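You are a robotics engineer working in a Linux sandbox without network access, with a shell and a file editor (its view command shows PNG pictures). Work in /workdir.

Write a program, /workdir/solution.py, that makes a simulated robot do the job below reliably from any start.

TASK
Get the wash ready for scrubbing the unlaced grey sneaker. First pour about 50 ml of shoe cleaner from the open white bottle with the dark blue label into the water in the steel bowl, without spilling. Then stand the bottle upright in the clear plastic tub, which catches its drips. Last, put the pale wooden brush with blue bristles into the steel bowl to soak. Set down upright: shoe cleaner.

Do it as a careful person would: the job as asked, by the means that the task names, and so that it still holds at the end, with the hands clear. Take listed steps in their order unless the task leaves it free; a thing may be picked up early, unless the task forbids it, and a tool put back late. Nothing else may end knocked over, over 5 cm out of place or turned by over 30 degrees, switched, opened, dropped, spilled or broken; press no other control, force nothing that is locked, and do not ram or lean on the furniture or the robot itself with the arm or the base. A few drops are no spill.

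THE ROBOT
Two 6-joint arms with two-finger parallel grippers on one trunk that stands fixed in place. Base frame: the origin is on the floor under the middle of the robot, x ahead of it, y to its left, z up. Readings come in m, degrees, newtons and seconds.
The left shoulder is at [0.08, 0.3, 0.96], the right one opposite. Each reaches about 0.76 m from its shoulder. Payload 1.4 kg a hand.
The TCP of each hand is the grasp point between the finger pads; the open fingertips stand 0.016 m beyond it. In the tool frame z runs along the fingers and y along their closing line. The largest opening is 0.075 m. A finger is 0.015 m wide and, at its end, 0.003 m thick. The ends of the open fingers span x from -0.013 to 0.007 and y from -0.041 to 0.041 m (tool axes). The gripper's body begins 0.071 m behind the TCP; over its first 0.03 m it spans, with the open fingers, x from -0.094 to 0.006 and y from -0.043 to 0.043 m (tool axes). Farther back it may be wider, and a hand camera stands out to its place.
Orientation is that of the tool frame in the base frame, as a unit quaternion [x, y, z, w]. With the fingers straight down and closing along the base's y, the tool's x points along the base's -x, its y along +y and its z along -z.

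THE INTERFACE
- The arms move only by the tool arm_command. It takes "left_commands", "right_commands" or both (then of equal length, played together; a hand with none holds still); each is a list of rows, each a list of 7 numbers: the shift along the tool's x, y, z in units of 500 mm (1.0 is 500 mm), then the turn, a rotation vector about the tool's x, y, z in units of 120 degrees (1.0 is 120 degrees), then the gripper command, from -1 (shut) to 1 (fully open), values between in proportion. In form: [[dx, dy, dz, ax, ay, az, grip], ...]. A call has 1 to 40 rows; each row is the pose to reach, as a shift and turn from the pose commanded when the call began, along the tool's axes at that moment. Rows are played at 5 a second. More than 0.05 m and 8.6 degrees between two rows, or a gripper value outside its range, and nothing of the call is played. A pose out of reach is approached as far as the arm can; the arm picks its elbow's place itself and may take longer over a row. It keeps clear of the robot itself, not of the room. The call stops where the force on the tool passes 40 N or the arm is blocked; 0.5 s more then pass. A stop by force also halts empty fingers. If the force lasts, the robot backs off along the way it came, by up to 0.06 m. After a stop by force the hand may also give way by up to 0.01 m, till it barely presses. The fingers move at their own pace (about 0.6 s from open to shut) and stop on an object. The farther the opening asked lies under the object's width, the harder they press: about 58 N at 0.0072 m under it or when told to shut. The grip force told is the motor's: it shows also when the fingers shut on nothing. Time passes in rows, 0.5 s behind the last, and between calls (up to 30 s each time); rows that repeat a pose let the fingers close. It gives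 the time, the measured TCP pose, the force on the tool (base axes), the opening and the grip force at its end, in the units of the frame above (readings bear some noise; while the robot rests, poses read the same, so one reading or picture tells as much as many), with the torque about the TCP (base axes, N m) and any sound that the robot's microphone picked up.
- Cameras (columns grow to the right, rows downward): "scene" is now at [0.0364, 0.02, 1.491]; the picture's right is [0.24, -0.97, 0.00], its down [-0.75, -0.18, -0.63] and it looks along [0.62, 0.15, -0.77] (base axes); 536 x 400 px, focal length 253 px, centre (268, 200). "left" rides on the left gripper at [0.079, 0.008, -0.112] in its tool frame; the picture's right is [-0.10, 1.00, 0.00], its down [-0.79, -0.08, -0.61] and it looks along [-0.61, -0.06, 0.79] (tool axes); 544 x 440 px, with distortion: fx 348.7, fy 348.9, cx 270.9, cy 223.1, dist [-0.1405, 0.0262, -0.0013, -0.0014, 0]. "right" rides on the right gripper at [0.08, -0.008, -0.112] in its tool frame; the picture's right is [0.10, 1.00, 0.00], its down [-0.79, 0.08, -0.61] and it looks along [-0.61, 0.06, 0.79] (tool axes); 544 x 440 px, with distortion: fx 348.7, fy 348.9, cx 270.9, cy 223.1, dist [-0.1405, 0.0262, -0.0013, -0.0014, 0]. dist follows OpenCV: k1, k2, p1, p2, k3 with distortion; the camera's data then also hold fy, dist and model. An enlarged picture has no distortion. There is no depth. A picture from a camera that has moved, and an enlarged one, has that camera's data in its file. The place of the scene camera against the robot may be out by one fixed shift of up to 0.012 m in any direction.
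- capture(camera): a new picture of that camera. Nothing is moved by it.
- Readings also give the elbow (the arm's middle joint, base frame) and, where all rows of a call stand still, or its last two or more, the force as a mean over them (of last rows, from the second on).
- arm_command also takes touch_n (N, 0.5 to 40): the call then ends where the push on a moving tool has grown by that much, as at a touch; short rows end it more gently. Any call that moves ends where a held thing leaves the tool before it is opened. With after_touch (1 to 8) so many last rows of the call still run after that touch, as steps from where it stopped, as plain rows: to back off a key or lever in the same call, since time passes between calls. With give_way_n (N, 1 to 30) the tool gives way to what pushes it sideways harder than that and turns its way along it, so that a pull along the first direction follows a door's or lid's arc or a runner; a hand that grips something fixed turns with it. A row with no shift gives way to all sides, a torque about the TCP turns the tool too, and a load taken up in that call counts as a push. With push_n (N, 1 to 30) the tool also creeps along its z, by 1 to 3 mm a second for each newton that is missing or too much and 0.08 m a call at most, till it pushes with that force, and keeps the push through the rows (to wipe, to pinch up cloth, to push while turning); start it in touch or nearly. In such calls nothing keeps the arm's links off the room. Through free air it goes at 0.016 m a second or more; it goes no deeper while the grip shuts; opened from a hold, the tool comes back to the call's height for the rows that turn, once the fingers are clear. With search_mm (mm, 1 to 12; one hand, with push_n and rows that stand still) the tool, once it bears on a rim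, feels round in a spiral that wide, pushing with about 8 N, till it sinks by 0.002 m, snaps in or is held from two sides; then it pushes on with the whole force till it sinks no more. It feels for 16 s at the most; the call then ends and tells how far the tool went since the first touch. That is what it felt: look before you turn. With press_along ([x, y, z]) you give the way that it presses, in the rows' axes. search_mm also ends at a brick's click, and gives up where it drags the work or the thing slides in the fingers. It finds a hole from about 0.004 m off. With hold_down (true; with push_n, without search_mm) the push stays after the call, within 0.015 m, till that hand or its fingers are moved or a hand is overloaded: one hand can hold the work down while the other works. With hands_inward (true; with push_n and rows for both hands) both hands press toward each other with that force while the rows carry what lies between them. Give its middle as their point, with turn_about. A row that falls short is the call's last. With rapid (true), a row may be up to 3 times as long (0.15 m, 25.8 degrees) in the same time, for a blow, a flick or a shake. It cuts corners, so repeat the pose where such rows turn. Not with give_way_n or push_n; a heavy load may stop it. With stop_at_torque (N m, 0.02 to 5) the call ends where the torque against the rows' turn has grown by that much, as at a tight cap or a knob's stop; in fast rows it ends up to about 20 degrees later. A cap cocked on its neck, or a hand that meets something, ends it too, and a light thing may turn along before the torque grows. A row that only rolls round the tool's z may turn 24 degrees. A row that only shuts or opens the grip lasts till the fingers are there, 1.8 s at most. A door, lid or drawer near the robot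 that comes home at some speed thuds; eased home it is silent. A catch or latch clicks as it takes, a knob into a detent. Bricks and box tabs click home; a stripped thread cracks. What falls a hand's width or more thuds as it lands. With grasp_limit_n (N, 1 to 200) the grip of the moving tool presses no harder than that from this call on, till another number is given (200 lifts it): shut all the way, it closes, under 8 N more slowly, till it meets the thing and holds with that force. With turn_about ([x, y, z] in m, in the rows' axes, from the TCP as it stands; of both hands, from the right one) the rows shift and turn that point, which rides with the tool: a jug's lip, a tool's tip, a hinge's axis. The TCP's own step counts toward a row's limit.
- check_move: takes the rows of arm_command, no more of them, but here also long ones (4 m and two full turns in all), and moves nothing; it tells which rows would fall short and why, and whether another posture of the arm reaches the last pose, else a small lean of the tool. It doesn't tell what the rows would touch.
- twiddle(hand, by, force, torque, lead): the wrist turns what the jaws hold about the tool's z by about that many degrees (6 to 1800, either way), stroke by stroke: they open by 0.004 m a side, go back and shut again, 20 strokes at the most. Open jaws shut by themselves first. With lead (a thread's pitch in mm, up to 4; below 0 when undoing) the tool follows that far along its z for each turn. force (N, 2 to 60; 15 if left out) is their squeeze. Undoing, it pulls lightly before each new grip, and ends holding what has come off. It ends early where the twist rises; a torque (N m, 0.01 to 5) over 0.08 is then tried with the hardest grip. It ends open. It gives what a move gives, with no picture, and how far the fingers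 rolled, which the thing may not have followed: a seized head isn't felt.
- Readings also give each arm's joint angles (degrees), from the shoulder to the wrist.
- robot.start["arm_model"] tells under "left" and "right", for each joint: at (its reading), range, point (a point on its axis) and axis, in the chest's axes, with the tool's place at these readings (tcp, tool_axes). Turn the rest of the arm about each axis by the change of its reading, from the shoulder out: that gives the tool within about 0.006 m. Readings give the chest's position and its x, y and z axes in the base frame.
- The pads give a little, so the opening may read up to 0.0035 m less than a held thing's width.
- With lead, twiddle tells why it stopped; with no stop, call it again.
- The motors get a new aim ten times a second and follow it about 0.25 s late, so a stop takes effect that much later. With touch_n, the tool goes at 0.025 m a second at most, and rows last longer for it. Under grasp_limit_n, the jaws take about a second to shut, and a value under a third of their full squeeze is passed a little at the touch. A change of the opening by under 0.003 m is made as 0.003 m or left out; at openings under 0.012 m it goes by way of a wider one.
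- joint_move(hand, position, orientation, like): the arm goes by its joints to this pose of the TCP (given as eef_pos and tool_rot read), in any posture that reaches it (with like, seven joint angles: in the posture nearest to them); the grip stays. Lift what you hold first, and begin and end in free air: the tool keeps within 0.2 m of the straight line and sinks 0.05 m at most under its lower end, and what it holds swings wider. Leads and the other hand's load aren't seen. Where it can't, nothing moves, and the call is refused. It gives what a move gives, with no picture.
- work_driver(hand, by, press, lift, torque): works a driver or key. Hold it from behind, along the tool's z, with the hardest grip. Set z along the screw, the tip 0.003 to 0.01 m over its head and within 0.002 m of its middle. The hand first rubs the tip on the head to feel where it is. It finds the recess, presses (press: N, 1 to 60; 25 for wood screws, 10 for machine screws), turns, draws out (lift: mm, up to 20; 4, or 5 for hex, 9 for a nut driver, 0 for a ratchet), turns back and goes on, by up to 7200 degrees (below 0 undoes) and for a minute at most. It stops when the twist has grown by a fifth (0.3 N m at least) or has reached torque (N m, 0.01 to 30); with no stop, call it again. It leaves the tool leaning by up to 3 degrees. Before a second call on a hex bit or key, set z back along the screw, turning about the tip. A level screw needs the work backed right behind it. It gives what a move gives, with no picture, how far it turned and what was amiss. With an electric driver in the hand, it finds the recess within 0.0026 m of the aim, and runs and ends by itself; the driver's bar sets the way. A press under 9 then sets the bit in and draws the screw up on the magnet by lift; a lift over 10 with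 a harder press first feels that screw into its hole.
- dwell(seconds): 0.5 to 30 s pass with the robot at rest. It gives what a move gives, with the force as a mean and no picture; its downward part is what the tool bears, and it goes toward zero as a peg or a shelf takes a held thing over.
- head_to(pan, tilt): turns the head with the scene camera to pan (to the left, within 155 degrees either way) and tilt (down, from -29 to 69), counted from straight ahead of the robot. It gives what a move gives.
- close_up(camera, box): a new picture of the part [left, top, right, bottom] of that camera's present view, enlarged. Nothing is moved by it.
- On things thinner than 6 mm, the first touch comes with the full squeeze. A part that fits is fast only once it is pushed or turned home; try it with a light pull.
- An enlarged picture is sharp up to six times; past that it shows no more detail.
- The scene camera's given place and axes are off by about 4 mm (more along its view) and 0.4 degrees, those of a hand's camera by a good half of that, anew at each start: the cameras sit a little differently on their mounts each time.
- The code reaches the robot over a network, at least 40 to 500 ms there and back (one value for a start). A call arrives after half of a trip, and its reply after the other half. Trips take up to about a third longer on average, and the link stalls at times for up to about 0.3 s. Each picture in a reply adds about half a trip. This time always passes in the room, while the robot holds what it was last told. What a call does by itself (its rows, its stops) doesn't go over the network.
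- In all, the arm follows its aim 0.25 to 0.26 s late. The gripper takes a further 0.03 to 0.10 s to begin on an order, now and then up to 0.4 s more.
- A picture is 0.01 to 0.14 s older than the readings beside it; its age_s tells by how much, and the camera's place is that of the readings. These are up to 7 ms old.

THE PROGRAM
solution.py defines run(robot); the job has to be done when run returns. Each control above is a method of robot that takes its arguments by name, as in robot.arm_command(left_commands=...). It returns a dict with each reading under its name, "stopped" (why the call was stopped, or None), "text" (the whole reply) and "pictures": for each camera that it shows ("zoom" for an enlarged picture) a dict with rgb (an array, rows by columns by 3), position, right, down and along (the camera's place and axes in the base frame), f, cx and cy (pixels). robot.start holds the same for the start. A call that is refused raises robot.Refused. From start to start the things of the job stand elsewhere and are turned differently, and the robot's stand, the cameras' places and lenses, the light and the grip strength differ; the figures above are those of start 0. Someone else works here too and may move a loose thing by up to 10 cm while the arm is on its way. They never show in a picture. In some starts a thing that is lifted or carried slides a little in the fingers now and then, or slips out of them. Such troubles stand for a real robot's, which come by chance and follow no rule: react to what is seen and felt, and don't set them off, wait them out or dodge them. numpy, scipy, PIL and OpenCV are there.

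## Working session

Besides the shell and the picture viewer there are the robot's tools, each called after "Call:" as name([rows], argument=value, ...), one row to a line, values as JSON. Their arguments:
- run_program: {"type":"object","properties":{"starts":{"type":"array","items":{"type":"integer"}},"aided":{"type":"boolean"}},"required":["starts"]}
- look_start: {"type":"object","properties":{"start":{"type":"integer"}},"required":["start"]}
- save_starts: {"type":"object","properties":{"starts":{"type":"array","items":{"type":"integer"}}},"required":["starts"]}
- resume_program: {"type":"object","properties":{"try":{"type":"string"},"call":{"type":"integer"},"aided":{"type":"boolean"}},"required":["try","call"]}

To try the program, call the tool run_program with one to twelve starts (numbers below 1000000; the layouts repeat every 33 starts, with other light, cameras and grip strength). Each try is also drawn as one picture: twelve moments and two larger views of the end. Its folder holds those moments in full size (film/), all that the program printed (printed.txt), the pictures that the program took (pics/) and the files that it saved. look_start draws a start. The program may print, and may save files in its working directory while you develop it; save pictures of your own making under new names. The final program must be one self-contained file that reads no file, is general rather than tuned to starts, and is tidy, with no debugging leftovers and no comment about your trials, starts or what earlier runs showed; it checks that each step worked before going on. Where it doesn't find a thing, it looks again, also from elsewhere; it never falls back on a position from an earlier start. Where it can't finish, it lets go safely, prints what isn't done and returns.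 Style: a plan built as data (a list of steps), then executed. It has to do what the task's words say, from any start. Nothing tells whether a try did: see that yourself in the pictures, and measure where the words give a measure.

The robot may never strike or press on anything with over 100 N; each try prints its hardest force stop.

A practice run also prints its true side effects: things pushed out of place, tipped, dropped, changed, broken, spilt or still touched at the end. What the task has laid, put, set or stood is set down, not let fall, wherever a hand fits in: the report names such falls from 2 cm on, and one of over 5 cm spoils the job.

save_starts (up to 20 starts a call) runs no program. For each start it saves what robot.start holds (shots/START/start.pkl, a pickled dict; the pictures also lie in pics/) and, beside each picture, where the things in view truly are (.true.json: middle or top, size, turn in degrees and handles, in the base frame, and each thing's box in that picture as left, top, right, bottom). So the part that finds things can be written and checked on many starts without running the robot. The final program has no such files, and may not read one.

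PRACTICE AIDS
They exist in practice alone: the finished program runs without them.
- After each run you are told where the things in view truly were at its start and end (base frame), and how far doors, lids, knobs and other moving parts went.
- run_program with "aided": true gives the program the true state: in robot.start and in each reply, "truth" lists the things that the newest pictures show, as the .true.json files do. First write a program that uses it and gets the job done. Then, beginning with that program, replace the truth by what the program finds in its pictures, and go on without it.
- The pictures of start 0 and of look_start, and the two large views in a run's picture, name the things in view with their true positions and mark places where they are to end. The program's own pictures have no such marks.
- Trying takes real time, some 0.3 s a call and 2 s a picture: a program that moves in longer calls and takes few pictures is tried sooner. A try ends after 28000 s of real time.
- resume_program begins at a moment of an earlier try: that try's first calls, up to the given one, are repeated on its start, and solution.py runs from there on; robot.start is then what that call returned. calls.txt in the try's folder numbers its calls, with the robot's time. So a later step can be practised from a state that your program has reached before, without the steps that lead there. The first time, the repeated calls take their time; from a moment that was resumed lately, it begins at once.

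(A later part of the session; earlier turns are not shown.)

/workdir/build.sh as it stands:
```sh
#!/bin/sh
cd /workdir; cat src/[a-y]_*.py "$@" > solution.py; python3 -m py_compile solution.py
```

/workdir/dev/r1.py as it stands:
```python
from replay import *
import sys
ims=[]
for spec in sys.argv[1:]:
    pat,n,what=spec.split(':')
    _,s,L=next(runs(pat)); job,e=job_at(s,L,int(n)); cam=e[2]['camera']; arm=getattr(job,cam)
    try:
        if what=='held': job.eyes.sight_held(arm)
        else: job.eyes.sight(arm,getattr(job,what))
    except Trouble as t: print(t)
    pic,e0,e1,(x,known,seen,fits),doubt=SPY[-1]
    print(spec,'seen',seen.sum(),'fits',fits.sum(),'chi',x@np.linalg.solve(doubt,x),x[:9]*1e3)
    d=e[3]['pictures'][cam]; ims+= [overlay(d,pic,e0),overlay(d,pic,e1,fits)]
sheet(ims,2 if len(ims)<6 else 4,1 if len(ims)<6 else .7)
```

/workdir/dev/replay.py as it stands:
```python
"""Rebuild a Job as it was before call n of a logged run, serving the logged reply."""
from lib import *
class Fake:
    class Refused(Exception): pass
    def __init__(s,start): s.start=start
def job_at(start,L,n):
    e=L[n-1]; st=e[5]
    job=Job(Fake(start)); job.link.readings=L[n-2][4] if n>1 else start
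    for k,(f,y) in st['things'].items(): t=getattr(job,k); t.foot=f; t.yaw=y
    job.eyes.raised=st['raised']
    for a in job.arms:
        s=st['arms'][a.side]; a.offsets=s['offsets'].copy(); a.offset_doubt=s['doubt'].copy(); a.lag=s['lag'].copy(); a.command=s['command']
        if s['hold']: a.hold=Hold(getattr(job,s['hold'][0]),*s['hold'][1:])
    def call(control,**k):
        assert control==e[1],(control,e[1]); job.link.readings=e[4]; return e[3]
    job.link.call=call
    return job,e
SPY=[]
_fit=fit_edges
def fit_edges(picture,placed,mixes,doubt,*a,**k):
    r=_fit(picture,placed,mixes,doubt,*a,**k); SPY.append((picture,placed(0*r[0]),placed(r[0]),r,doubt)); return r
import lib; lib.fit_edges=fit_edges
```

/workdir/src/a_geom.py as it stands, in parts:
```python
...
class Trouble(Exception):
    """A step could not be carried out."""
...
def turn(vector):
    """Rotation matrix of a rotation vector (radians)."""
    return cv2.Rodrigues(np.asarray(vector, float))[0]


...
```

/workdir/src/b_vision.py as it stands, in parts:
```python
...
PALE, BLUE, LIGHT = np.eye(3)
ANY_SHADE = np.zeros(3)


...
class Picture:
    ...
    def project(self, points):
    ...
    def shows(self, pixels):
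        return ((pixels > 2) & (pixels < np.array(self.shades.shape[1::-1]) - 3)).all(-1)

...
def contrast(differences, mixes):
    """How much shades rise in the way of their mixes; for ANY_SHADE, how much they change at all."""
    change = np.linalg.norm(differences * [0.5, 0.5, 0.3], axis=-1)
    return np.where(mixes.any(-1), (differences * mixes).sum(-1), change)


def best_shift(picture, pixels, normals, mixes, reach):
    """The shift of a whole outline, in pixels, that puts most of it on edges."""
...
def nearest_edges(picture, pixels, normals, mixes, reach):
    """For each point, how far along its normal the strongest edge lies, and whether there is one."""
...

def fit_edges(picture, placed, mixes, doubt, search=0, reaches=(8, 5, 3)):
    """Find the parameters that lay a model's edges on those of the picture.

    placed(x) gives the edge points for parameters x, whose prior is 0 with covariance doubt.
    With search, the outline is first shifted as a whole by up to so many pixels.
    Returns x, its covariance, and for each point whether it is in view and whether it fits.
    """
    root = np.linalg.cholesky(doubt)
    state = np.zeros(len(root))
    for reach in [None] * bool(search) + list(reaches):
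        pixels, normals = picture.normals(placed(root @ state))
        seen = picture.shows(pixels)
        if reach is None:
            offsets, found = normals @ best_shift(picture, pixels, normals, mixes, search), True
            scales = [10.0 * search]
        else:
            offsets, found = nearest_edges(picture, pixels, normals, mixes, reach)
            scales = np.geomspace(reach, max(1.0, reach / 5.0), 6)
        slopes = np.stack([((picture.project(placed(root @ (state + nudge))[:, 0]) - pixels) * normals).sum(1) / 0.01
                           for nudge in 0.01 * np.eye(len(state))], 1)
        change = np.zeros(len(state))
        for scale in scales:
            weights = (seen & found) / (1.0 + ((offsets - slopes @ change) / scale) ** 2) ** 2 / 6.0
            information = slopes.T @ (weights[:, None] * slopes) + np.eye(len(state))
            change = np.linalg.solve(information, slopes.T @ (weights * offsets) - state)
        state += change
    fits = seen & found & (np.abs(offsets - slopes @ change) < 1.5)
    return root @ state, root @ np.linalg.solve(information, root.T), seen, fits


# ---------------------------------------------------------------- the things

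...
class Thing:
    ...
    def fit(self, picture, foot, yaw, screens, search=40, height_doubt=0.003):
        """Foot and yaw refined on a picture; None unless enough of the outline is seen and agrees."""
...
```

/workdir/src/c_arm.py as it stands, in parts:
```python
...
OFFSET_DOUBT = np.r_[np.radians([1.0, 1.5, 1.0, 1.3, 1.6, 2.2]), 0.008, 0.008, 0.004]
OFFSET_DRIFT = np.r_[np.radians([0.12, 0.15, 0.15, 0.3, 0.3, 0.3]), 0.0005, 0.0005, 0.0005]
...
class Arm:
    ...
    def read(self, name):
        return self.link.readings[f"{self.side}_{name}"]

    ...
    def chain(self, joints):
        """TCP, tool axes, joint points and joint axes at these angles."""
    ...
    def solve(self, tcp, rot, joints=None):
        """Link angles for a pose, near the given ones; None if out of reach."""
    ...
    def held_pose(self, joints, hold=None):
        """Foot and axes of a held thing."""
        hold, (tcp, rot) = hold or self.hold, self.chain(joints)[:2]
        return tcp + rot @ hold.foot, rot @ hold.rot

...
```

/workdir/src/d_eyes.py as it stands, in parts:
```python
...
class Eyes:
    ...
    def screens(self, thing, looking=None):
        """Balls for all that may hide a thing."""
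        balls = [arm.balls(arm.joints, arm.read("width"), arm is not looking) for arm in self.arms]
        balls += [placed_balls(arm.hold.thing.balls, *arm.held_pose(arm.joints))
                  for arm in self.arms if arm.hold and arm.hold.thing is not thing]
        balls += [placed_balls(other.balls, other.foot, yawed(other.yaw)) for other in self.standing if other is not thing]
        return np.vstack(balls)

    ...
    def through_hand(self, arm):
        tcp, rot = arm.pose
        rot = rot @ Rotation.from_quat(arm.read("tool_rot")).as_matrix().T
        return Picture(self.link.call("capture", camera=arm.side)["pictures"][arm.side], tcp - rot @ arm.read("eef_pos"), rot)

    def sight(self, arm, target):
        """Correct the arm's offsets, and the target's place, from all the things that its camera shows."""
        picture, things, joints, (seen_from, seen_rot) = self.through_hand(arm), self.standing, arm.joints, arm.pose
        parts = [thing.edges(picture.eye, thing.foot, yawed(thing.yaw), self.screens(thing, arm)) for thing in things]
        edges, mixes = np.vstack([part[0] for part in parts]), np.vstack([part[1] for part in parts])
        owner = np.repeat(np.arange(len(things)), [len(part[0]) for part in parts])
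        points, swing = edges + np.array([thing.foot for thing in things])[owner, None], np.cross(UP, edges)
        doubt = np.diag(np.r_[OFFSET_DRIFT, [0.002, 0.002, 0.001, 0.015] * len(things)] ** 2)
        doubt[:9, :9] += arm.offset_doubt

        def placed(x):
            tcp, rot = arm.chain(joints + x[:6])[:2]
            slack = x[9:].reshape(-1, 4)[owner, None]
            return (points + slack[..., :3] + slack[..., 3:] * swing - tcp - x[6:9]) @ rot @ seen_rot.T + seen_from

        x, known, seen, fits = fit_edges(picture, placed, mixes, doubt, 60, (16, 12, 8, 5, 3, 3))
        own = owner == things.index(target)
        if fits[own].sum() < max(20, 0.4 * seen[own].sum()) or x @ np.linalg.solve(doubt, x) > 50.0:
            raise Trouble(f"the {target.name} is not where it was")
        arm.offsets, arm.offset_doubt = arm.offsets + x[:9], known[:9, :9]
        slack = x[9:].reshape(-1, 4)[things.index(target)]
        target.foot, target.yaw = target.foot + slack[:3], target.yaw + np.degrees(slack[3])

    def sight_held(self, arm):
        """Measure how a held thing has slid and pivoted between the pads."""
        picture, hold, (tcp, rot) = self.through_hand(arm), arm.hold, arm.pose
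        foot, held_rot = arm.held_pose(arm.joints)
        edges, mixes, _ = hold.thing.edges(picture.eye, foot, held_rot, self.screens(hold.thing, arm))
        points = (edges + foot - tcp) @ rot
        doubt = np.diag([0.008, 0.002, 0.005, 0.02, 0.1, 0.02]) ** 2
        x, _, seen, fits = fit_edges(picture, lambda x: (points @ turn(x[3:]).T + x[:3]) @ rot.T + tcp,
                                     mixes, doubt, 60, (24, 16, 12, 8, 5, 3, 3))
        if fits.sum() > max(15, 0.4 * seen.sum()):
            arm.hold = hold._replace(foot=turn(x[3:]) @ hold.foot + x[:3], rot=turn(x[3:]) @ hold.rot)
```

View /workdir/pics/a.png

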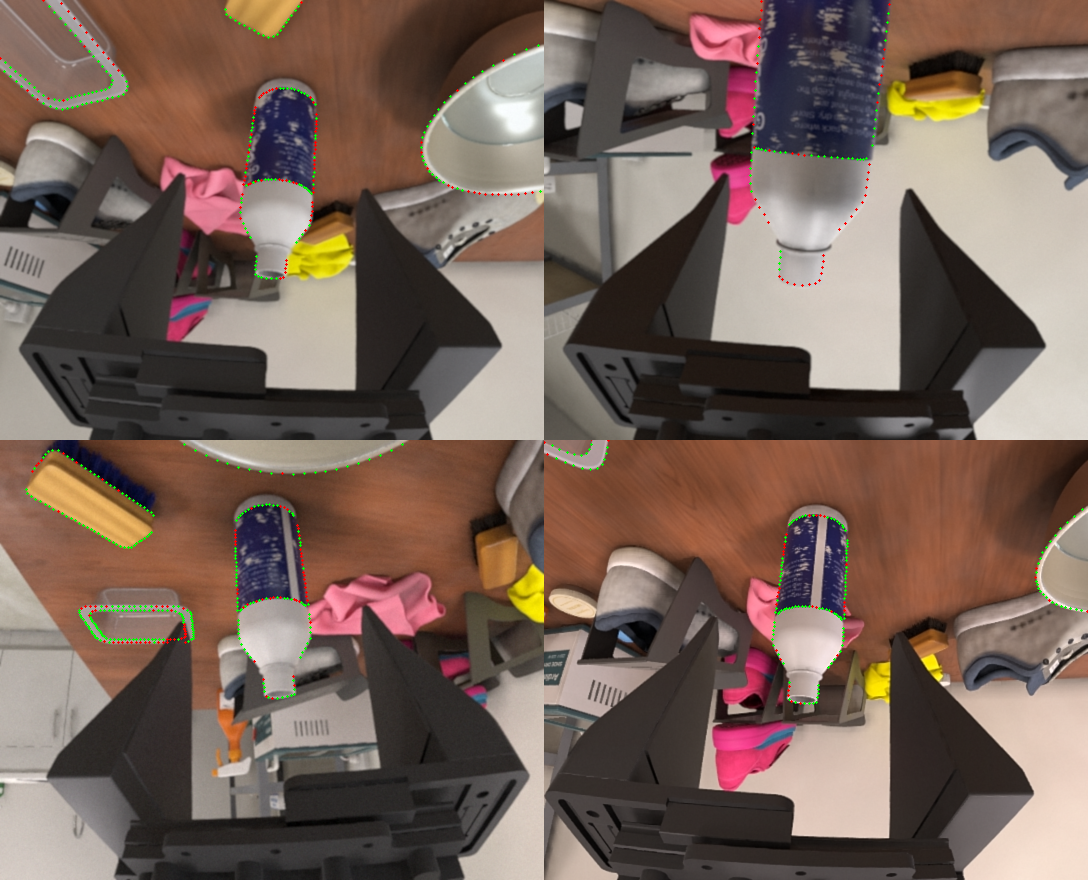

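```bash
cd /workdir && python3 - <<'EOF'
p='src/b_vision.py'; s=open(p).read()
old=s[s.index("def fit_edges("):s.index("# ---------------------------------------------------------------- the things")]
new='''def descend(picture, placed, mixes, state, search, reaches):
    """Move parameters of unit prior to where the model's edges lie on the nearest ones in the picture."""
    for reach in [None] * bool(search) + list(reaches):
        pixels, normals = picture.normals(placed(state))
        seen = picture.shows(pixels)
        if reach is None:
            offsets, found = normals @ best_shift(picture, pixels, normals, mixes, search), True
            scales = [10.0 * search]
        else:
            offsets, found = nearest_edges(picture, pixels, normals, mixes, reach)
            scales = np.geomspace(reach, max(1.0, reach / 5.0), 6)
        slopes = np.stack([((picture.project(placed(state + nudge)[:, 0]) - pixels) * normals).sum(1) / 0.01
                           for nudge in 0.01 * np.eye(len(state))], 1)
        change = np.zeros(len(state))
        for scale in scales:
            weights = (seen & found) / (1.0 + ((offsets - slopes @ change) / scale) ** 2) ** 2 / 6.0
            information = slopes.T @ (weights[:, None] * slopes) + np.eye(len(state))
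            change = np.linalg.solve(information, slopes.T @ (weights * offsets) - state)
        state = state + change
    return Fit(state, np.linalg.inv(information), seen, seen & found & (np.abs(offsets - slopes @ change) < 1.5))


def fit_edges(picture, placed, mixes, doubt, search=0, reaches=(8, 5, 3), restarts=0):
    """Find the parameters that lay a model's edges on those of the picture.

    placed(x) gives the edge points for parameters x, whose prior is 0 with covariance doubt.
    With search, the outline is first shifted as a whole by up to so many pixels.
    With restarts, so many draws from the prior are tried as well.
    """
    root = np.linalg.cholesky(doubt)
    starts = np.vstack([np.zeros(len(root)), np.random.default_rng(0).normal(size=(restarts, len(root)))])
    best = max((descend(picture, lambda state: placed(root @ state), mixes, start, search, reaches) for start in starts),
               key=lambda fit: fit.fits.sum() - fit.x @ fit.x)
    return best._replace(x=root @ best.x, doubt=root @ best.doubt @ root.T)


'''
s=s.replace(old,new)
s=s.replace('''ANY_SHADE = np.zeros(3)
''','''
Fit = namedtuple("Fit", "x doubt seen fits")    # parameters, their covariance, and which points are in view and agree
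''').replace("for ANY_SHADE, how much","for a mix of zero, how much")
open(p,'w').write(s)
p='src/d_eyes.py'; s=open(p).read()
old=s[s.index("        doubt = np.diag(np.r_[OFFSET_DRIFT"):]
new='''        own = owner == things.index(target)

        def placed(x):
            tcp, rot = arm.chain(joints + x[:6])[:2]
            slack = x[9:].reshape(-1, 4)[owner, None]
            return (points + slack[..., :3] + slack[..., 3:] * swing - tcp - x[6:9]) @ rot @ seen_rot.T + seen_from

        for drift in (OFFSET_DRIFT, 0.6 * OFFSET_DOUBT):
            doubt = np.diag(np.r_[drift, [0.002, 0.002, 0.001, 0.015] * len(things)] ** 2)
            doubt[:9, :9] += arm.offset_doubt
            x, known, seen, fits = fit_edges(picture, placed, mixes, doubt, 60, (16, 12, 8, 5, 3, 3), restarts=7)
            if fits[own].sum() >= max(20, 0.4 * seen[own].sum()) and x @ np.linalg.solve(doubt, x) < 35.0:
                break
        else:
            raise Trouble(f"the {target.name} is not where it was")
        arm.offsets, arm.offset_doubt = arm.offsets + x[:9], known[:9, :9]
        slack = x[9:].reshape(-1, 4)[things.index(target)]
        target.foot, target.yaw = target.foot + slack[:3], target.yaw + np.degrees(slack[3])

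    def sight_held(self, arm):
        """Measure how a held thing lies between the pads: as it did, or else slid and pivoted."""
        picture, hold, (tcp, rot) = self.through_hand(arm), arm.hold, arm.pose
        foot, held_rot = arm.held_pose(arm.joints)
        edges, mixes, _ = hold.thing.edges(picture.eye, foot, held_rot, self.screens(hold.thing, arm))
        points = (edges + foot - tcp) @ rot

        def placed(x):
            return (points @ turn(x[3:]).T + x[:3]) @ rot.T + tcp

        still = fit_edges(picture, placed, mixes, np.diag([0.002, 0.001, 0.002, 0.01, 0.012, 0.01]) ** 2, 10, (8, 5, 3, 3))
        slid = fit_edges(picture, placed, mixes, np.diag([0.008, 0.002, 0.005, 0.02, 0.1, 0.02]) ** 2,
                         60, (16, 12, 8, 5, 3, 3), restarts=7)
        x, _, seen, fits = slid if slid.fits.sum() > 1.3 * still.fits.sum() else still
        if fits.sum() > max(15, 0.4 * seen.sum()):
            arm.hold = hold._replace(foot=turn(x[3:]) @ hold.foot + x[:3], rot=turn(x[3:]) @ hold.rot)
'''
s=s.replace(old,new); open(p,'w').write(s)
EOF
cd dev && time python3 r1.py 012_start20:13:bottle 012_start20:24:bottle 012_start3:24:bottle 012_start2:24:bottle 012_start2:29:held 012_start2:66:held 012_start20:142:bottle
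```

```text
012_start20:13:bottle seen 269 fits 150 chi 10.069319250858655 [ -8.096  37.307   9.768  20.209  15.268 -65.848  10.479  -3.35    0.429]
012_start20:24:bottle seen 92 fits 54 chi 2.1810330755183083 [ -2.188   2.22   -6.911   7.146  -1.749 -10.382   6.831   3.881  -0.422]
012_start3:24:bottle seen 89 fits 57 chi 2.136498513371677 [ 5.343 -2.161 -4.056 12.818  4.899  6.832  4.35   1.275  0.012]
012_start2:24:bottle seen 125 fits 62 chi 1.684244878092367 [ 0.843 -1.277  5.119 -8.77   4.016  3.713 -3.03  -0.866  0.933]
012_start2:29:held seen 70 fits 51 chi 0.5683142540092804 [-2.61  -1.024  1.821 -0.785 24.304  1.611]
012_start2:66:held seen 39 fits 34 chi 0.8069002519195849 [  0.375  -1.259   2.404  -1.958 -36.064  -3.871]
012_start20:142:bottle seen 91 fits 54 chi 2.450687811767598 [ -2.595   2.619  -6.918   8.427  -1.747 -12.515   7.237   4.184  -0.378]
real	0m13.775s
user	0m13.472s
sys	0m0.687s
```

```bash
cd /workdir && ./build.sh dev/log.py
```

```text
(no output)
```

Call:
run_program(starts=[0,1,4,5,6,7,8,9,12,14,20,31], aided=true)

```text
start 0: the program ran to its end; ended at 270 s after 126 calls; force stops 0; side effects: none; picture: runs/013_start0/film.png
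truly, at the start (base frame, m): shoe cleaner bottle middle [0.728, 0.037, 0.844], turned -22.0 degrees; steel bowl middle [0.573, 0.153, 0.793], turned 46.0 degrees; plastic tub middle [0.709, -0.17, 0.77], turned 20.0 degrees; wooden block brush middle [0.549, -0.031, 0.772], turned 154.0 degrees; shoelace middle [0.501, 0.479, 0.752]; unlaced sneaker middle [0.684, 0.35, 0.814], turned 157.0 degrees
truly, at the end (base frame, m): shoe cleaner bottle middle [0.708, -0.163, 0.848], turned -61.0 degrees; steel bowl middle [0.573, 0.153, 0.793], turned 46.0 degrees; plastic tub middle [0.709, -0.17, 0.77], turned 20.0 degrees; wooden block brush middle [0.58, 0.151, 0.801], turned 165.0 degrees; shoelace middle [0.501, 0.479, 0.752]; unlaced sneaker middle [0.684, 0.35, 0.814], turned 157.0 degrees

start 1: the program ran to its end; ended at 311 s after 152 calls; force stops 0; side effects: spilled 23 ml or g; bowl was pushed out of place; something was spilt; picture: runs/013_start1/film.png
truly, at the start (base frame, m): shoe cleaner bottle middle [0.795, 0.111, 0.844], turned 151.0 degrees; steel bowl middle [0.574, 0.187, 0.793], turned -125.0 degrees; plastic tub middle [0.723, -0.182, 0.77], turned -118.0 degrees; wooden block brush middle [0.514, 0.037, 0.772], turned 138.0 degrees; shoelace middle [0.571, 0.479, 0.752]; unlaced sneaker middle [0.754, 0.35, 0.814], turned 157.0 degrees
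truly, at the end (base frame, m): shoe cleaner bottle middle [0.733, -0.184, 0.848], turned 115.0 degrees; steel bowl middle [0.596, 0.194, 0.794], turned -105.0 degrees; plastic tub middle [0.727, -0.181, 0.77], turned -118.0 degrees; wooden block brush middle [0.58, 0.202, 0.812], turned 41.0 degrees; shoelace middle [0.571, 0.479, 0.752]

start 4: the program ran to its end; ended at 327 s after 151 calls; force stops 0; side effects: none; picture: runs/013_start4/film.png
truly, at the start (base frame, m): shoe cleaner bottle middle [0.765, 0.048, 0.844], turned -128.0 degrees; steel bowl middle [0.566, 0.136, 0.793], turned 132.0 degrees; plastic tub middle [0.688, -0.163, 0.77], turned 160.0 degrees; wooden block brush middle [0.443, -0.043, 0.772], turned 113.0 degrees; shoelace middle [0.536, 0.443, 0.752]; unlaced sneaker middle [0.719, 0.314, 0.814], turned 157.0 degrees
truly, at the end (base frame, m): shoe cleaner bottle middle [0.696, -0.158, 0.848], turned -147.0 degrees; steel bowl middle [0.566, 0.136, 0.793], turned 132.0 degrees; plastic tub middle [0.689, -0.163, 0.77], turned 160.0 degrees; wooden block brush middle [0.559, 0.133, 0.801], turned 41.0 degrees; shoelace middle [0.536, 0.443, 0.752]

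start 5: the program ran to its end; ended at 243 s after 111 calls; force stops 0; side effects: none; picture: runs/013_start5/film.png
truly, at the start (base frame, m): shoe cleaner bottle middle [0.684, 0.082, 0.844], turned 125.0 degrees; steel bowl middle [0.515, 0.197, 0.793], turned -145.0 degrees; plastic tub middle [0.606, -0.148, 0.77], turned 56.0 degrees; wooden block brush middle [0.412, -0.018, 0.772], turned 172.0 degrees; shoelace middle [0.501, 0.479, 0.752]; unlaced sneaker middle [0.684, 0.35, 0.814], turned 157.0 degrees
truly, at the end (base frame, m): shoe cleaner bottle middle [0.616, -0.144, 0.848], turned 112.0 degrees; steel bowl middle [0.515, 0.197, 0.793], turned -145.0 degrees; plastic tub middle [0.606, -0.148, 0.77], turned 56.0 degrees; wooden block brush middle [0.518, 0.198, 0.801], turned 166.0 degrees; shoelace middle [0.501, 0.479, 0.752]; unlaced sneaker middle [0.684, 0.35, 0.814], turned 157.0 degrees

start 6: the program ran to its end; ended at 216 s after 95 calls; force stops 0; side effects: none; picture: runs/013_start6/film.png
truly, at the start (base frame, m): shoe cleaner bottle middle [0.708, 0.076, 0.844], turned -142.0 degrees; steel bowl middle [0.54, 0.222, 0.793], turned -95.0 degrees; plastic tub middle [0.714, -0.201, 0.77], turned -117.0 degrees; wooden block brush middle [0.563, -0.086, 0.772], turned 87.0 degrees; shoelace middle [0.536, 0.514, 0.752]; unlaced sneaker middle [0.719, 0.385, 0.814], turned 157.0 degrees
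truly, at the end (base frame, m): shoe cleaner bottle middle [0.72, -0.198, 0.848], turned -155.0 degrees; steel bowl middle [0.54, 0.222, 0.793], turned -95.0 degrees; plastic tub middle [0.714, -0.201, 0.77], turned -117.0 degrees; wooden block brush middle [0.563, -0.086, 0.772], turned 87.0 degrees; shoelace middle [0.536, 0.514, 0.752]; unlaced sneaker middle [0.719, 0.385, 0.814], turned 157.0 degrees

start 7: the program ran to its end; ended at 284 s after 129 calls; force stops 0; side effects: none; picture: runs/013_start7/film.png
truly, at the start (base frame, m): shoe cleaner bottle middle [0.787, -0.093, 0.844], turned 0.0 degrees; steel bowl middle [0.564, 0.09, 0.793], turned 50.0 degrees; plastic tub middle [0.651, -0.185, 0.77], turned 92.0 degrees; wooden block brush middle [0.44, -0.034, 0.772], turned 86.0 degrees; shoelace middle [0.501, 0.408, 0.752]; unlaced sneaker middle [0.684, 0.279, 0.814], turned 157.0 degrees
truly, at the end (base frame, m): shoe cleaner bottle middle [0.659, -0.182, 0.848], turned 21.0 degrees; steel bowl middle [0.564, 0.09, 0.793], turned 50.0 degrees; plastic tub middle [0.653, -0.185, 0.77], turned 92.0 degrees; wooden block brush middle [0.567, 0.084, 0.801], turned 153.0 degrees; shoelace middle [0.501, 0.408, 0.752]

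start 8: the program ran to its end; ended at 256 s after 120 calls; force stops 0; side effects: none; picture: runs/013_start8/film.png
truly, at the start (base frame, m): shoe cleaner bottle middle [0.738, -0.019, 0.844], turned 5.0 degrees; steel bowl middle [0.521, 0.185, 0.793], turned -126.0 degrees; plastic tub middle [0.642, -0.133, 0.77], turned 171.0 degrees; wooden block brush middle [0.424, 0.054, 0.772], turned -74.0 degrees; shoelace middle [0.501, 0.479, 0.752]; unlaced sneaker middle [0.684, 0.35, 0.814], turned 157.0 degrees
truly, at the end (base frame, m): shoe cleaner bottle middle [0.647, -0.131, 0.848], turned 19.0 degrees; steel bowl middle [0.521, 0.185, 0.793], turned -126.0 degrees; plastic tub middle [0.642, -0.133, 0.77], turned 171.0 degrees; wooden block brush middle [0.522, 0.186, 0.801], turned -12.0 degrees; shoelace middle [0.501, 0.479, 0.752]; unlaced sneaker middle [0.684, 0.35, 0.814], turned 157.0 degrees

start 9: the program ran to its end; ended at 241 s after 106 calls; force stops 0; side effects: none; picture: runs/013_start9/film.png
truly, at the start (base frame, m): shoe cleaner bottle middle [0.677, 0.133, 0.844], turned -168.0 degrees; steel bowl middle [0.453, 0.244, 0.793], turned 48.0 degrees; plastic tub middle [0.643, -0.133, 0.77], turned 170.0 degrees; wooden block brush middle [0.533, 0.007, 0.772], turned -150.0 degrees; shoelace middle [0.465, 0.514, 0.752]; unlaced sneaker middle [0.648, 0.385, 0.814], turned 157.0 degrees; horsehair brush middle [0.826, 0.303, 0.771], turned 1.0 degrees
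truly, at the end (base frame, m): shoe cleaner bottle middle [0.651, -0.128, 0.848], turned -179.0 degrees; steel bowl middle [0.453, 0.244, 0.793], turned 48.0 degrees; plastic tub middle [0.644, -0.133, 0.77], turned 170.0 degrees; wooden block brush middle [0.533, 0.007, 0.772], turned -150.0 degrees; shoelace middle [0.465, 0.514, 0.752]; unlaced sneaker middle [0.648, 0.385, 0.814], turned 157.0 degrees

start 12: the program ran to its end; ended at 293 s after 129 calls; force stops 0; side effects: none; picture: runs/013_start12/film.png
truly, at the start (base frame, m): shoe cleaner bottle middle [0.805, -0.109, 0.844], turned 140.0 degrees; steel bowl middle [0.524, 0.115, 0.793], turned 62.0 degrees; plastic tub middle [0.73, -0.22, 0.77], turned -49.0 degrees; wooden block brush middle [0.471, -0.144, 0.772], turned 31.0 degrees; shoelace middle [0.501, 0.408, 0.752]; unlaced sneaker middle [0.684, 0.279, 0.814], turned 157.0 degrees
truly, at the end (base frame, m): shoe cleaner bottle middle [0.738, -0.22, 0.848], turned 133.0 degrees; steel bowl middle [0.524, 0.115, 0.793], turned 62.0 degrees; plastic tub middle [0.731, -0.22, 0.77], turned -49.0 degrees; wooden block brush middle [0.528, 0.121, 0.801], turned 43.0 degrees; shoelace middle [0.501, 0.408, 0.752]; unlaced sneaker middle [0.684, 0.279, 0.814], turned 157.0 degrees

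start 14: the program ran to its end; ended at 286 s after 127 calls; force stops 0; side effects: none; picture: runs/013_start14/film.png
truly, at the start (base frame, m): shoe cleaner bottle middle [0.75, 0.127, 0.844], turned -145.0 degrees; steel bowl middle [0.535, 0.208, 0.793], turned -43.0 degrees; plastic tub middle [0.67, -0.069, 0.77], turned -119.0 degrees; wooden block brush middle [0.447, -0.001, 0.772], turned -14.0 degrees; shoelace middle [0.501, 0.479, 0.752]; unlaced sneaker middle [0.684, 0.35, 0.814], turned 157.0 degrees
truly, at the end (base frame, m): shoe cleaner bottle middle [0.677, -0.066, 0.848], turned -145.0 degrees; steel bowl middle [0.535, 0.208, 0.793], turned -43.0 degrees; plastic tub middle [0.671, -0.069, 0.77], turned -119.0 degrees; wooden block brush middle [0.54, 0.206, 0.801], turned -11.0 degrees; shoelace middle [0.501, 0.479, 0.752]; unlaced sneaker middle [0.684, 0.35, 0.814], turned 157.0 degrees

start 20: the program ran to its end; ended at 254 s after 111 calls; force stops 0; side effects: none; picture: runs/013_start20/film.png
truly, at the start (base frame, m): shoe cleaner bottle middle [0.675, -0.013, 0.844], turned 22.0 degrees; steel bowl middle [0.498, 0.117, 0.793], turned -145.0 degrees; plastic tub middle [0.708, -0.241, 0.77], turned -131.0 degrees; wooden block brush middle [0.544, -0.1, 0.772], turned 2.0 degrees; shoelace middle [0.501, 0.408, 0.752]; unlaced sneaker middle [0.684, 0.279, 0.814], turned 157.0 degrees
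truly, at the end (base frame, m): shoe cleaner bottle middle [0.724, -0.232, 0.848], turned 13.0 degrees; steel bowl middle [0.498, 0.117, 0.793], turned -145.0 degrees; plastic tub middle [0.708, -0.241, 0.77], turned -131.0 degrees; wooden block brush middle [0.544, -0.1, 0.772], turned 2.0 degrees; shoelace middle [0.501, 0.408, 0.752]

start 31: the program ran to its end; ended at 287 s after 136 calls; force stops 0; side effects: none; picture: runs/013_start31/film.png
truly, at the start (base frame, m): shoe cleaner bottle middle [0.772, 0.024, 0.844], turned 132.0 degrees; steel bowl middle [0.58, 0.113, 0.793], turned -45.0 degrees; plastic tub middle [0.746, -0.221, 0.77], turned 172.0 degrees; wooden block brush middle [0.587, -0.139, 0.772], turned 105.0 degrees; shoelace middle [0.536, 0.443, 0.752]; unlaced sneaker middle [0.719, 0.314, 0.814], turned 157.0 degrees
truly, at the end (base frame, m): shoe cleaner bottle middle [0.753, -0.219, 0.848], turned 111.0 degrees; steel bowl middle [0.58, 0.113, 0.793], turned -45.0 degrees; plastic tub middle [0.746, -0.221, 0.77], turned 173.0 degrees; wooden block brush middle [0.587, -0.139, 0.772], turned 105.0 degrees; shoelace middle [0.536, 0.443, 0.752]
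```

```bash
cd /workdir; for s in 0 1 4 5 6 7 8 9 12 14 20 31; do echo "#### $s"; grep -E "Trouble|Done|Not done|STOP|TRUTH" runs/013_start$s/notes.txt | cut -c1-220; grep " dip " runs/013_start$s/notes.txt | awk '{printf "%s:%s ", $4, $5}'; echo; done; cat runs/013_start0/printed.txt | tail -5; ls runs/013_start0
```

```text
#### 0
[100 815s] TRUTH moved bottle [0.705, -0.164, 0.849] [0.708, -0.163, 0.848] -61.0 0
[122 894s] TRUTH moved brush [0.579, 0.152, 0.791] [0.58, 0.151, 0.801] 165.0 67
[126 907s] Done: about 51 ml poured, the bottle is in the tub, the brush is in the bowl.
55.0:-0.3 60.0:-0.0 65.0:0.3 70.0:-0.2 75.0:-0.1 80.0:0.1 85.0:0.4 90.0:3.2 92.7:15.4 93.7:30.4 94.4:42.0 94.5:50.9 
#### 1
[27 92s] STOP stopped in row 8 (left hand): the held thing left the tool; the commanded pose is now the measured one
[27 92s] Trouble while trying to bring the bottle within reach: the left arm was stopped: stopped in row 8 (left hand): the held thing left the tool; the commanded pose is now the measured one.
[121 960s] TRUTH moved tub [0.723, -0.182, 0.77] [0.727, -0.181, 0.77] -118.0 0
[123 966s] TRUTH moved bottle [0.727, -0.185, 0.849] [0.733, -0.184, 0.848] 115.0 0
[148 1084s] TRUTH moved brush [0.572, 0.184, 0.786] [0.569, 0.186, 0.801] 160.0 93
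[149 1166s] TRUTH moved bowl [0.574, 0.187, 0.793] [0.58, 0.178, 0.793] -112.0 0
[149 1166s] TRUTH moved brush [0.569, 0.186, 0.801] [0.574, 0.178, 0.808] -178.0 90
[150 1341s] TRUTH moved bowl [0.58, 0.178, 0.793] [0.604, 0.19, 0.793] -107.0 0
[150 1341s] TRUTH moved brush [0.574, 0.178, 0.808] [0.61, 0.192, 0.799] 169.0 60
[151 1411s] TRUTH moved bowl [0.604, 0.19, 0.793] [0.601, 0.199, 0.794] -107.0 0
[151 1411s] TRUTH moved brush [0.61, 0.192, 0.799] [0.578, 0.208, 0.802] 34.0 32
[152 1411s] Done: about 53 ml poured, the bottle is in the tub, the brush is in the bowl.
55.0:0.4 60.0:0.4 65.0:0.1 70.0:-0.6 75.0:0.9 80.0:0.2 85.0:-0.1 90.0:2.6 92.7:15.0 93.7:28.2 94.5:40.1 95.1:52.8 
#### 4
[22 91s] TRUTH moved bottle [0.765, 0.048, 0.844] [0.772, 0.047, 0.845] -132.0 4
[23 91s] Trouble while trying to bring the bottle within reach: the fingers have missed the shoe cleaner bottle.
[23 101s] TRUTH moved bottle [0.772, 0.047, 0.845] [0.767, 0.049, 0.844] -132.0 0
[110 962s] TRUTH moved bottle [0.694, -0.16, 0.849] [0.696, -0.158, 0.848] -147.0 0
[120 988s] TRUTH moved brush [0.443, -0.043, 0.772] [0.436, 0.03, 0.772] 113.0 0
[122 992s] Trouble while trying to take the brush: the brush is not where it was.
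[147 1123s] TRUTH moved brush [0.556, 0.127, 0.805] [0.56, 0.135, 0.801] 38.0 69
[151 1141s] Done: about 51 ml poured, the bottle is in the tub, the brush is in the bowl.
55.0:-0.4 60.0:-0.1 65.0:-0.3 70.0:-0.4 75.0:0.2 80.0:-0.6 85.0:-0.1 90.0:1.3 95.0:22.6 95.4:38.2 96.1:50.6 
#### 5
[84 770s] TRUTH moved bottle [0.611, -0.145, 0.849] [0.616, -0.144, 0.848] 112.0 0
[98 825s] TRUTH moved brush [0.412, -0.018, 0.772] [0.413, -0.015, 0.772] 172.0 0
[107 876s] TRUTH moved brush [0.518, 0.195, 0.791] [0.518, 0.198, 0.801] 166.0 68
[111 892s] Done: about 48 ml poured, the bottle is in the tub, the brush is in the bowl.
55.0:-0.1 60.0:-0.2 65.0:-0.4 70.0:-0.0 75.0:-0.2 80.0:0.1 85.0:-0.4 90.0:4.3 92.6:19.1 93.4:34.3 94.1:48.1 
#### 6
[20 73s] Trouble while trying to take the bottle: the brush has been moved.
[81 747s] TRUTH moved bottle [0.714, -0.199, 0.849] [0.72, -0.198, 0.848] -155.0 0
[85 762s] Trouble while trying to bring the brush within reach: no grasp reaches the brush.
[86 767s] Trouble while trying to bring the brush within reach: no grasp reaches the brush.
[87 771s] Trouble while trying to bring the brush within reach: no grasp reaches the brush.
[88 777s] Trouble while trying to bring the brush within reach: no grasp reaches the brush.
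[89 782s] Trouble while trying to bring the brush within reach: no grasp reaches the brush.
[90 786s] Trouble while trying to bring the brush within reach: no grasp reaches the brush.
[91 790s] Trouble while trying to bring the brush within reach: no grasp reaches the brush.
[92 795s] Trouble while trying to bring the brush within reach: no grasp reaches the brush.
[93 799s] Trouble while trying to bring the brush within reach: no grasp reaches the brush.
[94 802s] Trouble while trying to bring the brush within reach: no grasp reaches the brush.
[95 807s] Trouble while trying to bring the brush within reach: no grasp reaches the brush.
[95 807s] Not done: bring the brush within reach; take the brush; put the brush into the bowl.
55.0:-0.6 60.0:-0.5 65.0:-0.5 70.0:-1.4 75.0:-1.0 80.0:-0.6 85.0:-0.0 90.0:4.5 92.7:19.4 93.4:33.9 94.2:62.4 
#### 7
[26 98s] STOP stopped in row 6 (right hand): the held thing left the tool; the commanded pose is now the measured one
[26 98s] Trouble while trying to bring the bottle within reach: the right arm was stopped: stopped in row 6 (right hand): the held thing left the tool; the commanded pose is now the measured one.
[125 876s] TRUTH moved brush [0.567, 0.087, 0.793] [0.567, 0.084, 0.801] 153.0 67
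[129 893s] Done: about 48 ml poured, the bottle is in the tub, the brush is in the bowl.
55.0:0.2 60.0:-0.3 65.0:0.1 70.0:0.4 75.0:-0.2 80.0:0.1 85.0:-0.1 90.0:1.0 95.0:19.0 95.5:34.6 96.2:48.3 
#### 8
[116 923s] TRUTH moved brush [0.521, 0.184, 0.794] [0.522, 0.186, 0.801] -12.0 67
[120 940s] Done: about 51 ml poured, the bottle is in the tub, the brush is in the bowl.
55.0:0.1 60.0:-0.4 65.0:1.3 70.0:-0.0 75.0:-0.2 80.0:0.1 85.0:-0.6 90.0:3.1 92.8:18.4 93.5:33.5 94.2:45.0 93.2:51.5 
#### 9
[20 76s] Trouble while trying to take the bottle: the brush has been moved.
[91 834s] TRUTH moved bottle [0.647, -0.13, 0.849] [0.651, -0.128, 0.848] -179.0 0
[96 851s] Trouble while trying to bring the brush within reach: no grasp reaches the brush.
[97 856s] Trouble while trying to bring the brush within reach: no grasp reaches the brush.
[98 860s] Trouble while trying to bring the brush within reach: no grasp reaches the brush.
[99 866s] Trouble while trying to bring the brush within reach: no grasp reaches the brush.
[100 871s] Trouble while trying to bring the brush within reach: no grasp reaches the brush.
[101 875s] Trouble while trying to bring the brush within reach: no grasp reaches the brush.
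[102 880s] Trouble while trying to bring the brush within reach: no grasp reaches the brush.
[103 885s] Trouble while trying to bring the brush within reach: no grasp reaches the brush.
[104 890s] Trouble while trying to bring the brush within reach: no grasp reaches the brush.
[105 894s] Trouble while trying to bring the brush within reach: no grasp reaches the brush.
[106 898s] Trouble while trying to bring the brush within reach: no grasp reaches the brush.
[106 898s] Not done: bring the brush within reach; take the brush; put the brush into the bowl.
55.0:0.1 60.0:0.5 65.0:0.3 70.0:-0.5 75.0:-0.1 80.0:0.4 85.0:0.4 90.0:4.6 92.8:19.1 93.6:32.1 94.5:46.8 92.7:48.7 
#### 12
[106 881s] TRUTH moved bottle [0.733, -0.221, 0.849] [0.738, -0.22, 0.848] 133.0 0
[125 963s] TRUTH moved brush [0.53, 0.12, 0.797] [0.528, 0.121, 0.801] 43.0 67
[129 980s] Done: about 50 ml poured, the bottle is in the tub, the brush is in the bowl.
55.0:-0.3 60.0:0.5 65.0:-0.4 70.0:0.2 75.0:-1.2 80.0:-0.0 85.0:-1.0 90.0:3.8 92.6:16.7 93.5:30.6 94.3:45.5 92.7:50.0 
#### 14
[40 179s] TRUTH moved bottle [0.633, 0.083, 0.844] [0.633, 0.08, 0.844] -152.0 1
[97 840s] TRUTH moved bottle [0.672, -0.068, 0.849] [0.677, -0.066, 0.848] -145.0 0
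[123 942s] TRUTH moved brush [0.54, 0.206, 0.793] [0.54, 0.206, 0.801] -11.0 67
[127 956s] Done: about 51 ml poured, the bottle is in the tub, the brush is in the bowl.
55.0:0.5 60.0:-0.2 65.0:-0.1 70.0:0.3 75.0:0.4 80.0:0.6 85.0:0.3 90.0:1.6 95.0:21.4 95.5:37.0 96.1:51.4 
#### 20
[88 846s] TRUTH moved bottle [0.722, -0.234, 0.848] [0.724, -0.232, 0.848] 13.0 0
[99 882s] Trouble while trying to take the brush: the brush has been moved.
[101 892s] Trouble while trying to bring the brush within reach: no grasp reaches the brush.
[102 897s] Trouble while trying to bring the brush within reach: no grasp reaches the brush.
[103 902s] Trouble while trying to bring the brush within reach: no grasp reaches the brush.
[104 907s] Trouble while trying to bring the brush within reach: no grasp reaches the brush.
[105 911s] Trouble while trying to bring the brush within reach: no grasp reaches the brush.
[106 916s] Trouble while trying to bring the brush within reach: no grasp reaches the brush.
[107 921s] Trouble while trying to bring the brush within reach: no grasp reaches the brush.
[108 926s] Trouble while trying to bring the brush within reach: no grasp reaches the brush.
[109 930s] Trouble while trying to bring the brush within reach: no grasp reaches the brush.
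[110 935s] Trouble while trying to bring the brush within reach: no grasp reaches the brush.
[111 941s] Trouble while trying to bring the brush within reach: no grasp reaches the brush.
[111 941s] Not done: bring the brush within reach; take the brush; put the brush into the bowl.
55.0:0.1 60.0:-0.4 65.0:-0.7 70.0:-0.3 75.0:-0.5 80.0:-0.4 85.0:-0.5 90.0:0.5 95.0:14.8 95.8:30.7 96.4:44.6 95.3:51.0 
#### 31
[24 85s] TRUTH moved bottle [0.772, 0.024, 0.844] [0.775, 0.025, 0.844] 139.0 0
[46 185s] STOP stopped in row 6 (right hand): the held thing left the tool; the commanded pose is now the measured one
[46 185s] Trouble while trying to pour 50 ml of cleaner into the bowl: the right arm was stopped: stopped in row 6 (right hand): the held thing left the tool; the commanded pose is now the measured one.
[55 232s] Trouble while trying to take the bottle: the brush has been moved.
[122 846s] TRUTH moved bottle [0.747, -0.22, 0.849] [0.753, -0.219, 0.848] 111.0 0
[127 865s] Trouble while trying to bring the brush within reach: no grasp reaches the brush.
[128 869s] Trouble while trying to bring the brush within reach: no grasp reaches the brush.
[129 873s] Trouble while trying to bring the brush within reach: no grasp reaches the brush.
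[130 878s] Trouble while trying to bring the brush within reach: no grasp reaches the brush.
[131 884s] Trouble while trying to bring the brush within reach: no grasp reaches the brush.
[132 888s] Trouble while trying to bring the brush within reach: no grasp reaches the brush.
[133 893s] Trouble while trying to bring the brush within reach: no grasp reaches the brush.
[134 897s] Trouble while trying to bring the brush within reach: no grasp reaches the brush.
[135 901s] Trouble while trying to bring the brush within reach: no grasp reaches the brush.
[136 905s] Trouble while trying to bring the brush within reach: no grasp reaches the brush.
[136 905s] Not done: bring the brush within reach; take the brush; put the brush into the bowl.
55.0:-0.4 60.0:-0.3 65.0:-0.2 70.0:-0.7 75.0:-0.4 80.0:-0.8 85.0:-0.2 90.0:4.1 92.8:21.3 93.4:34.5 94.3:49.1 
calls.txt
film
film.png
log.pkl
notes.txt
pics
printed.txt
solution.py
```

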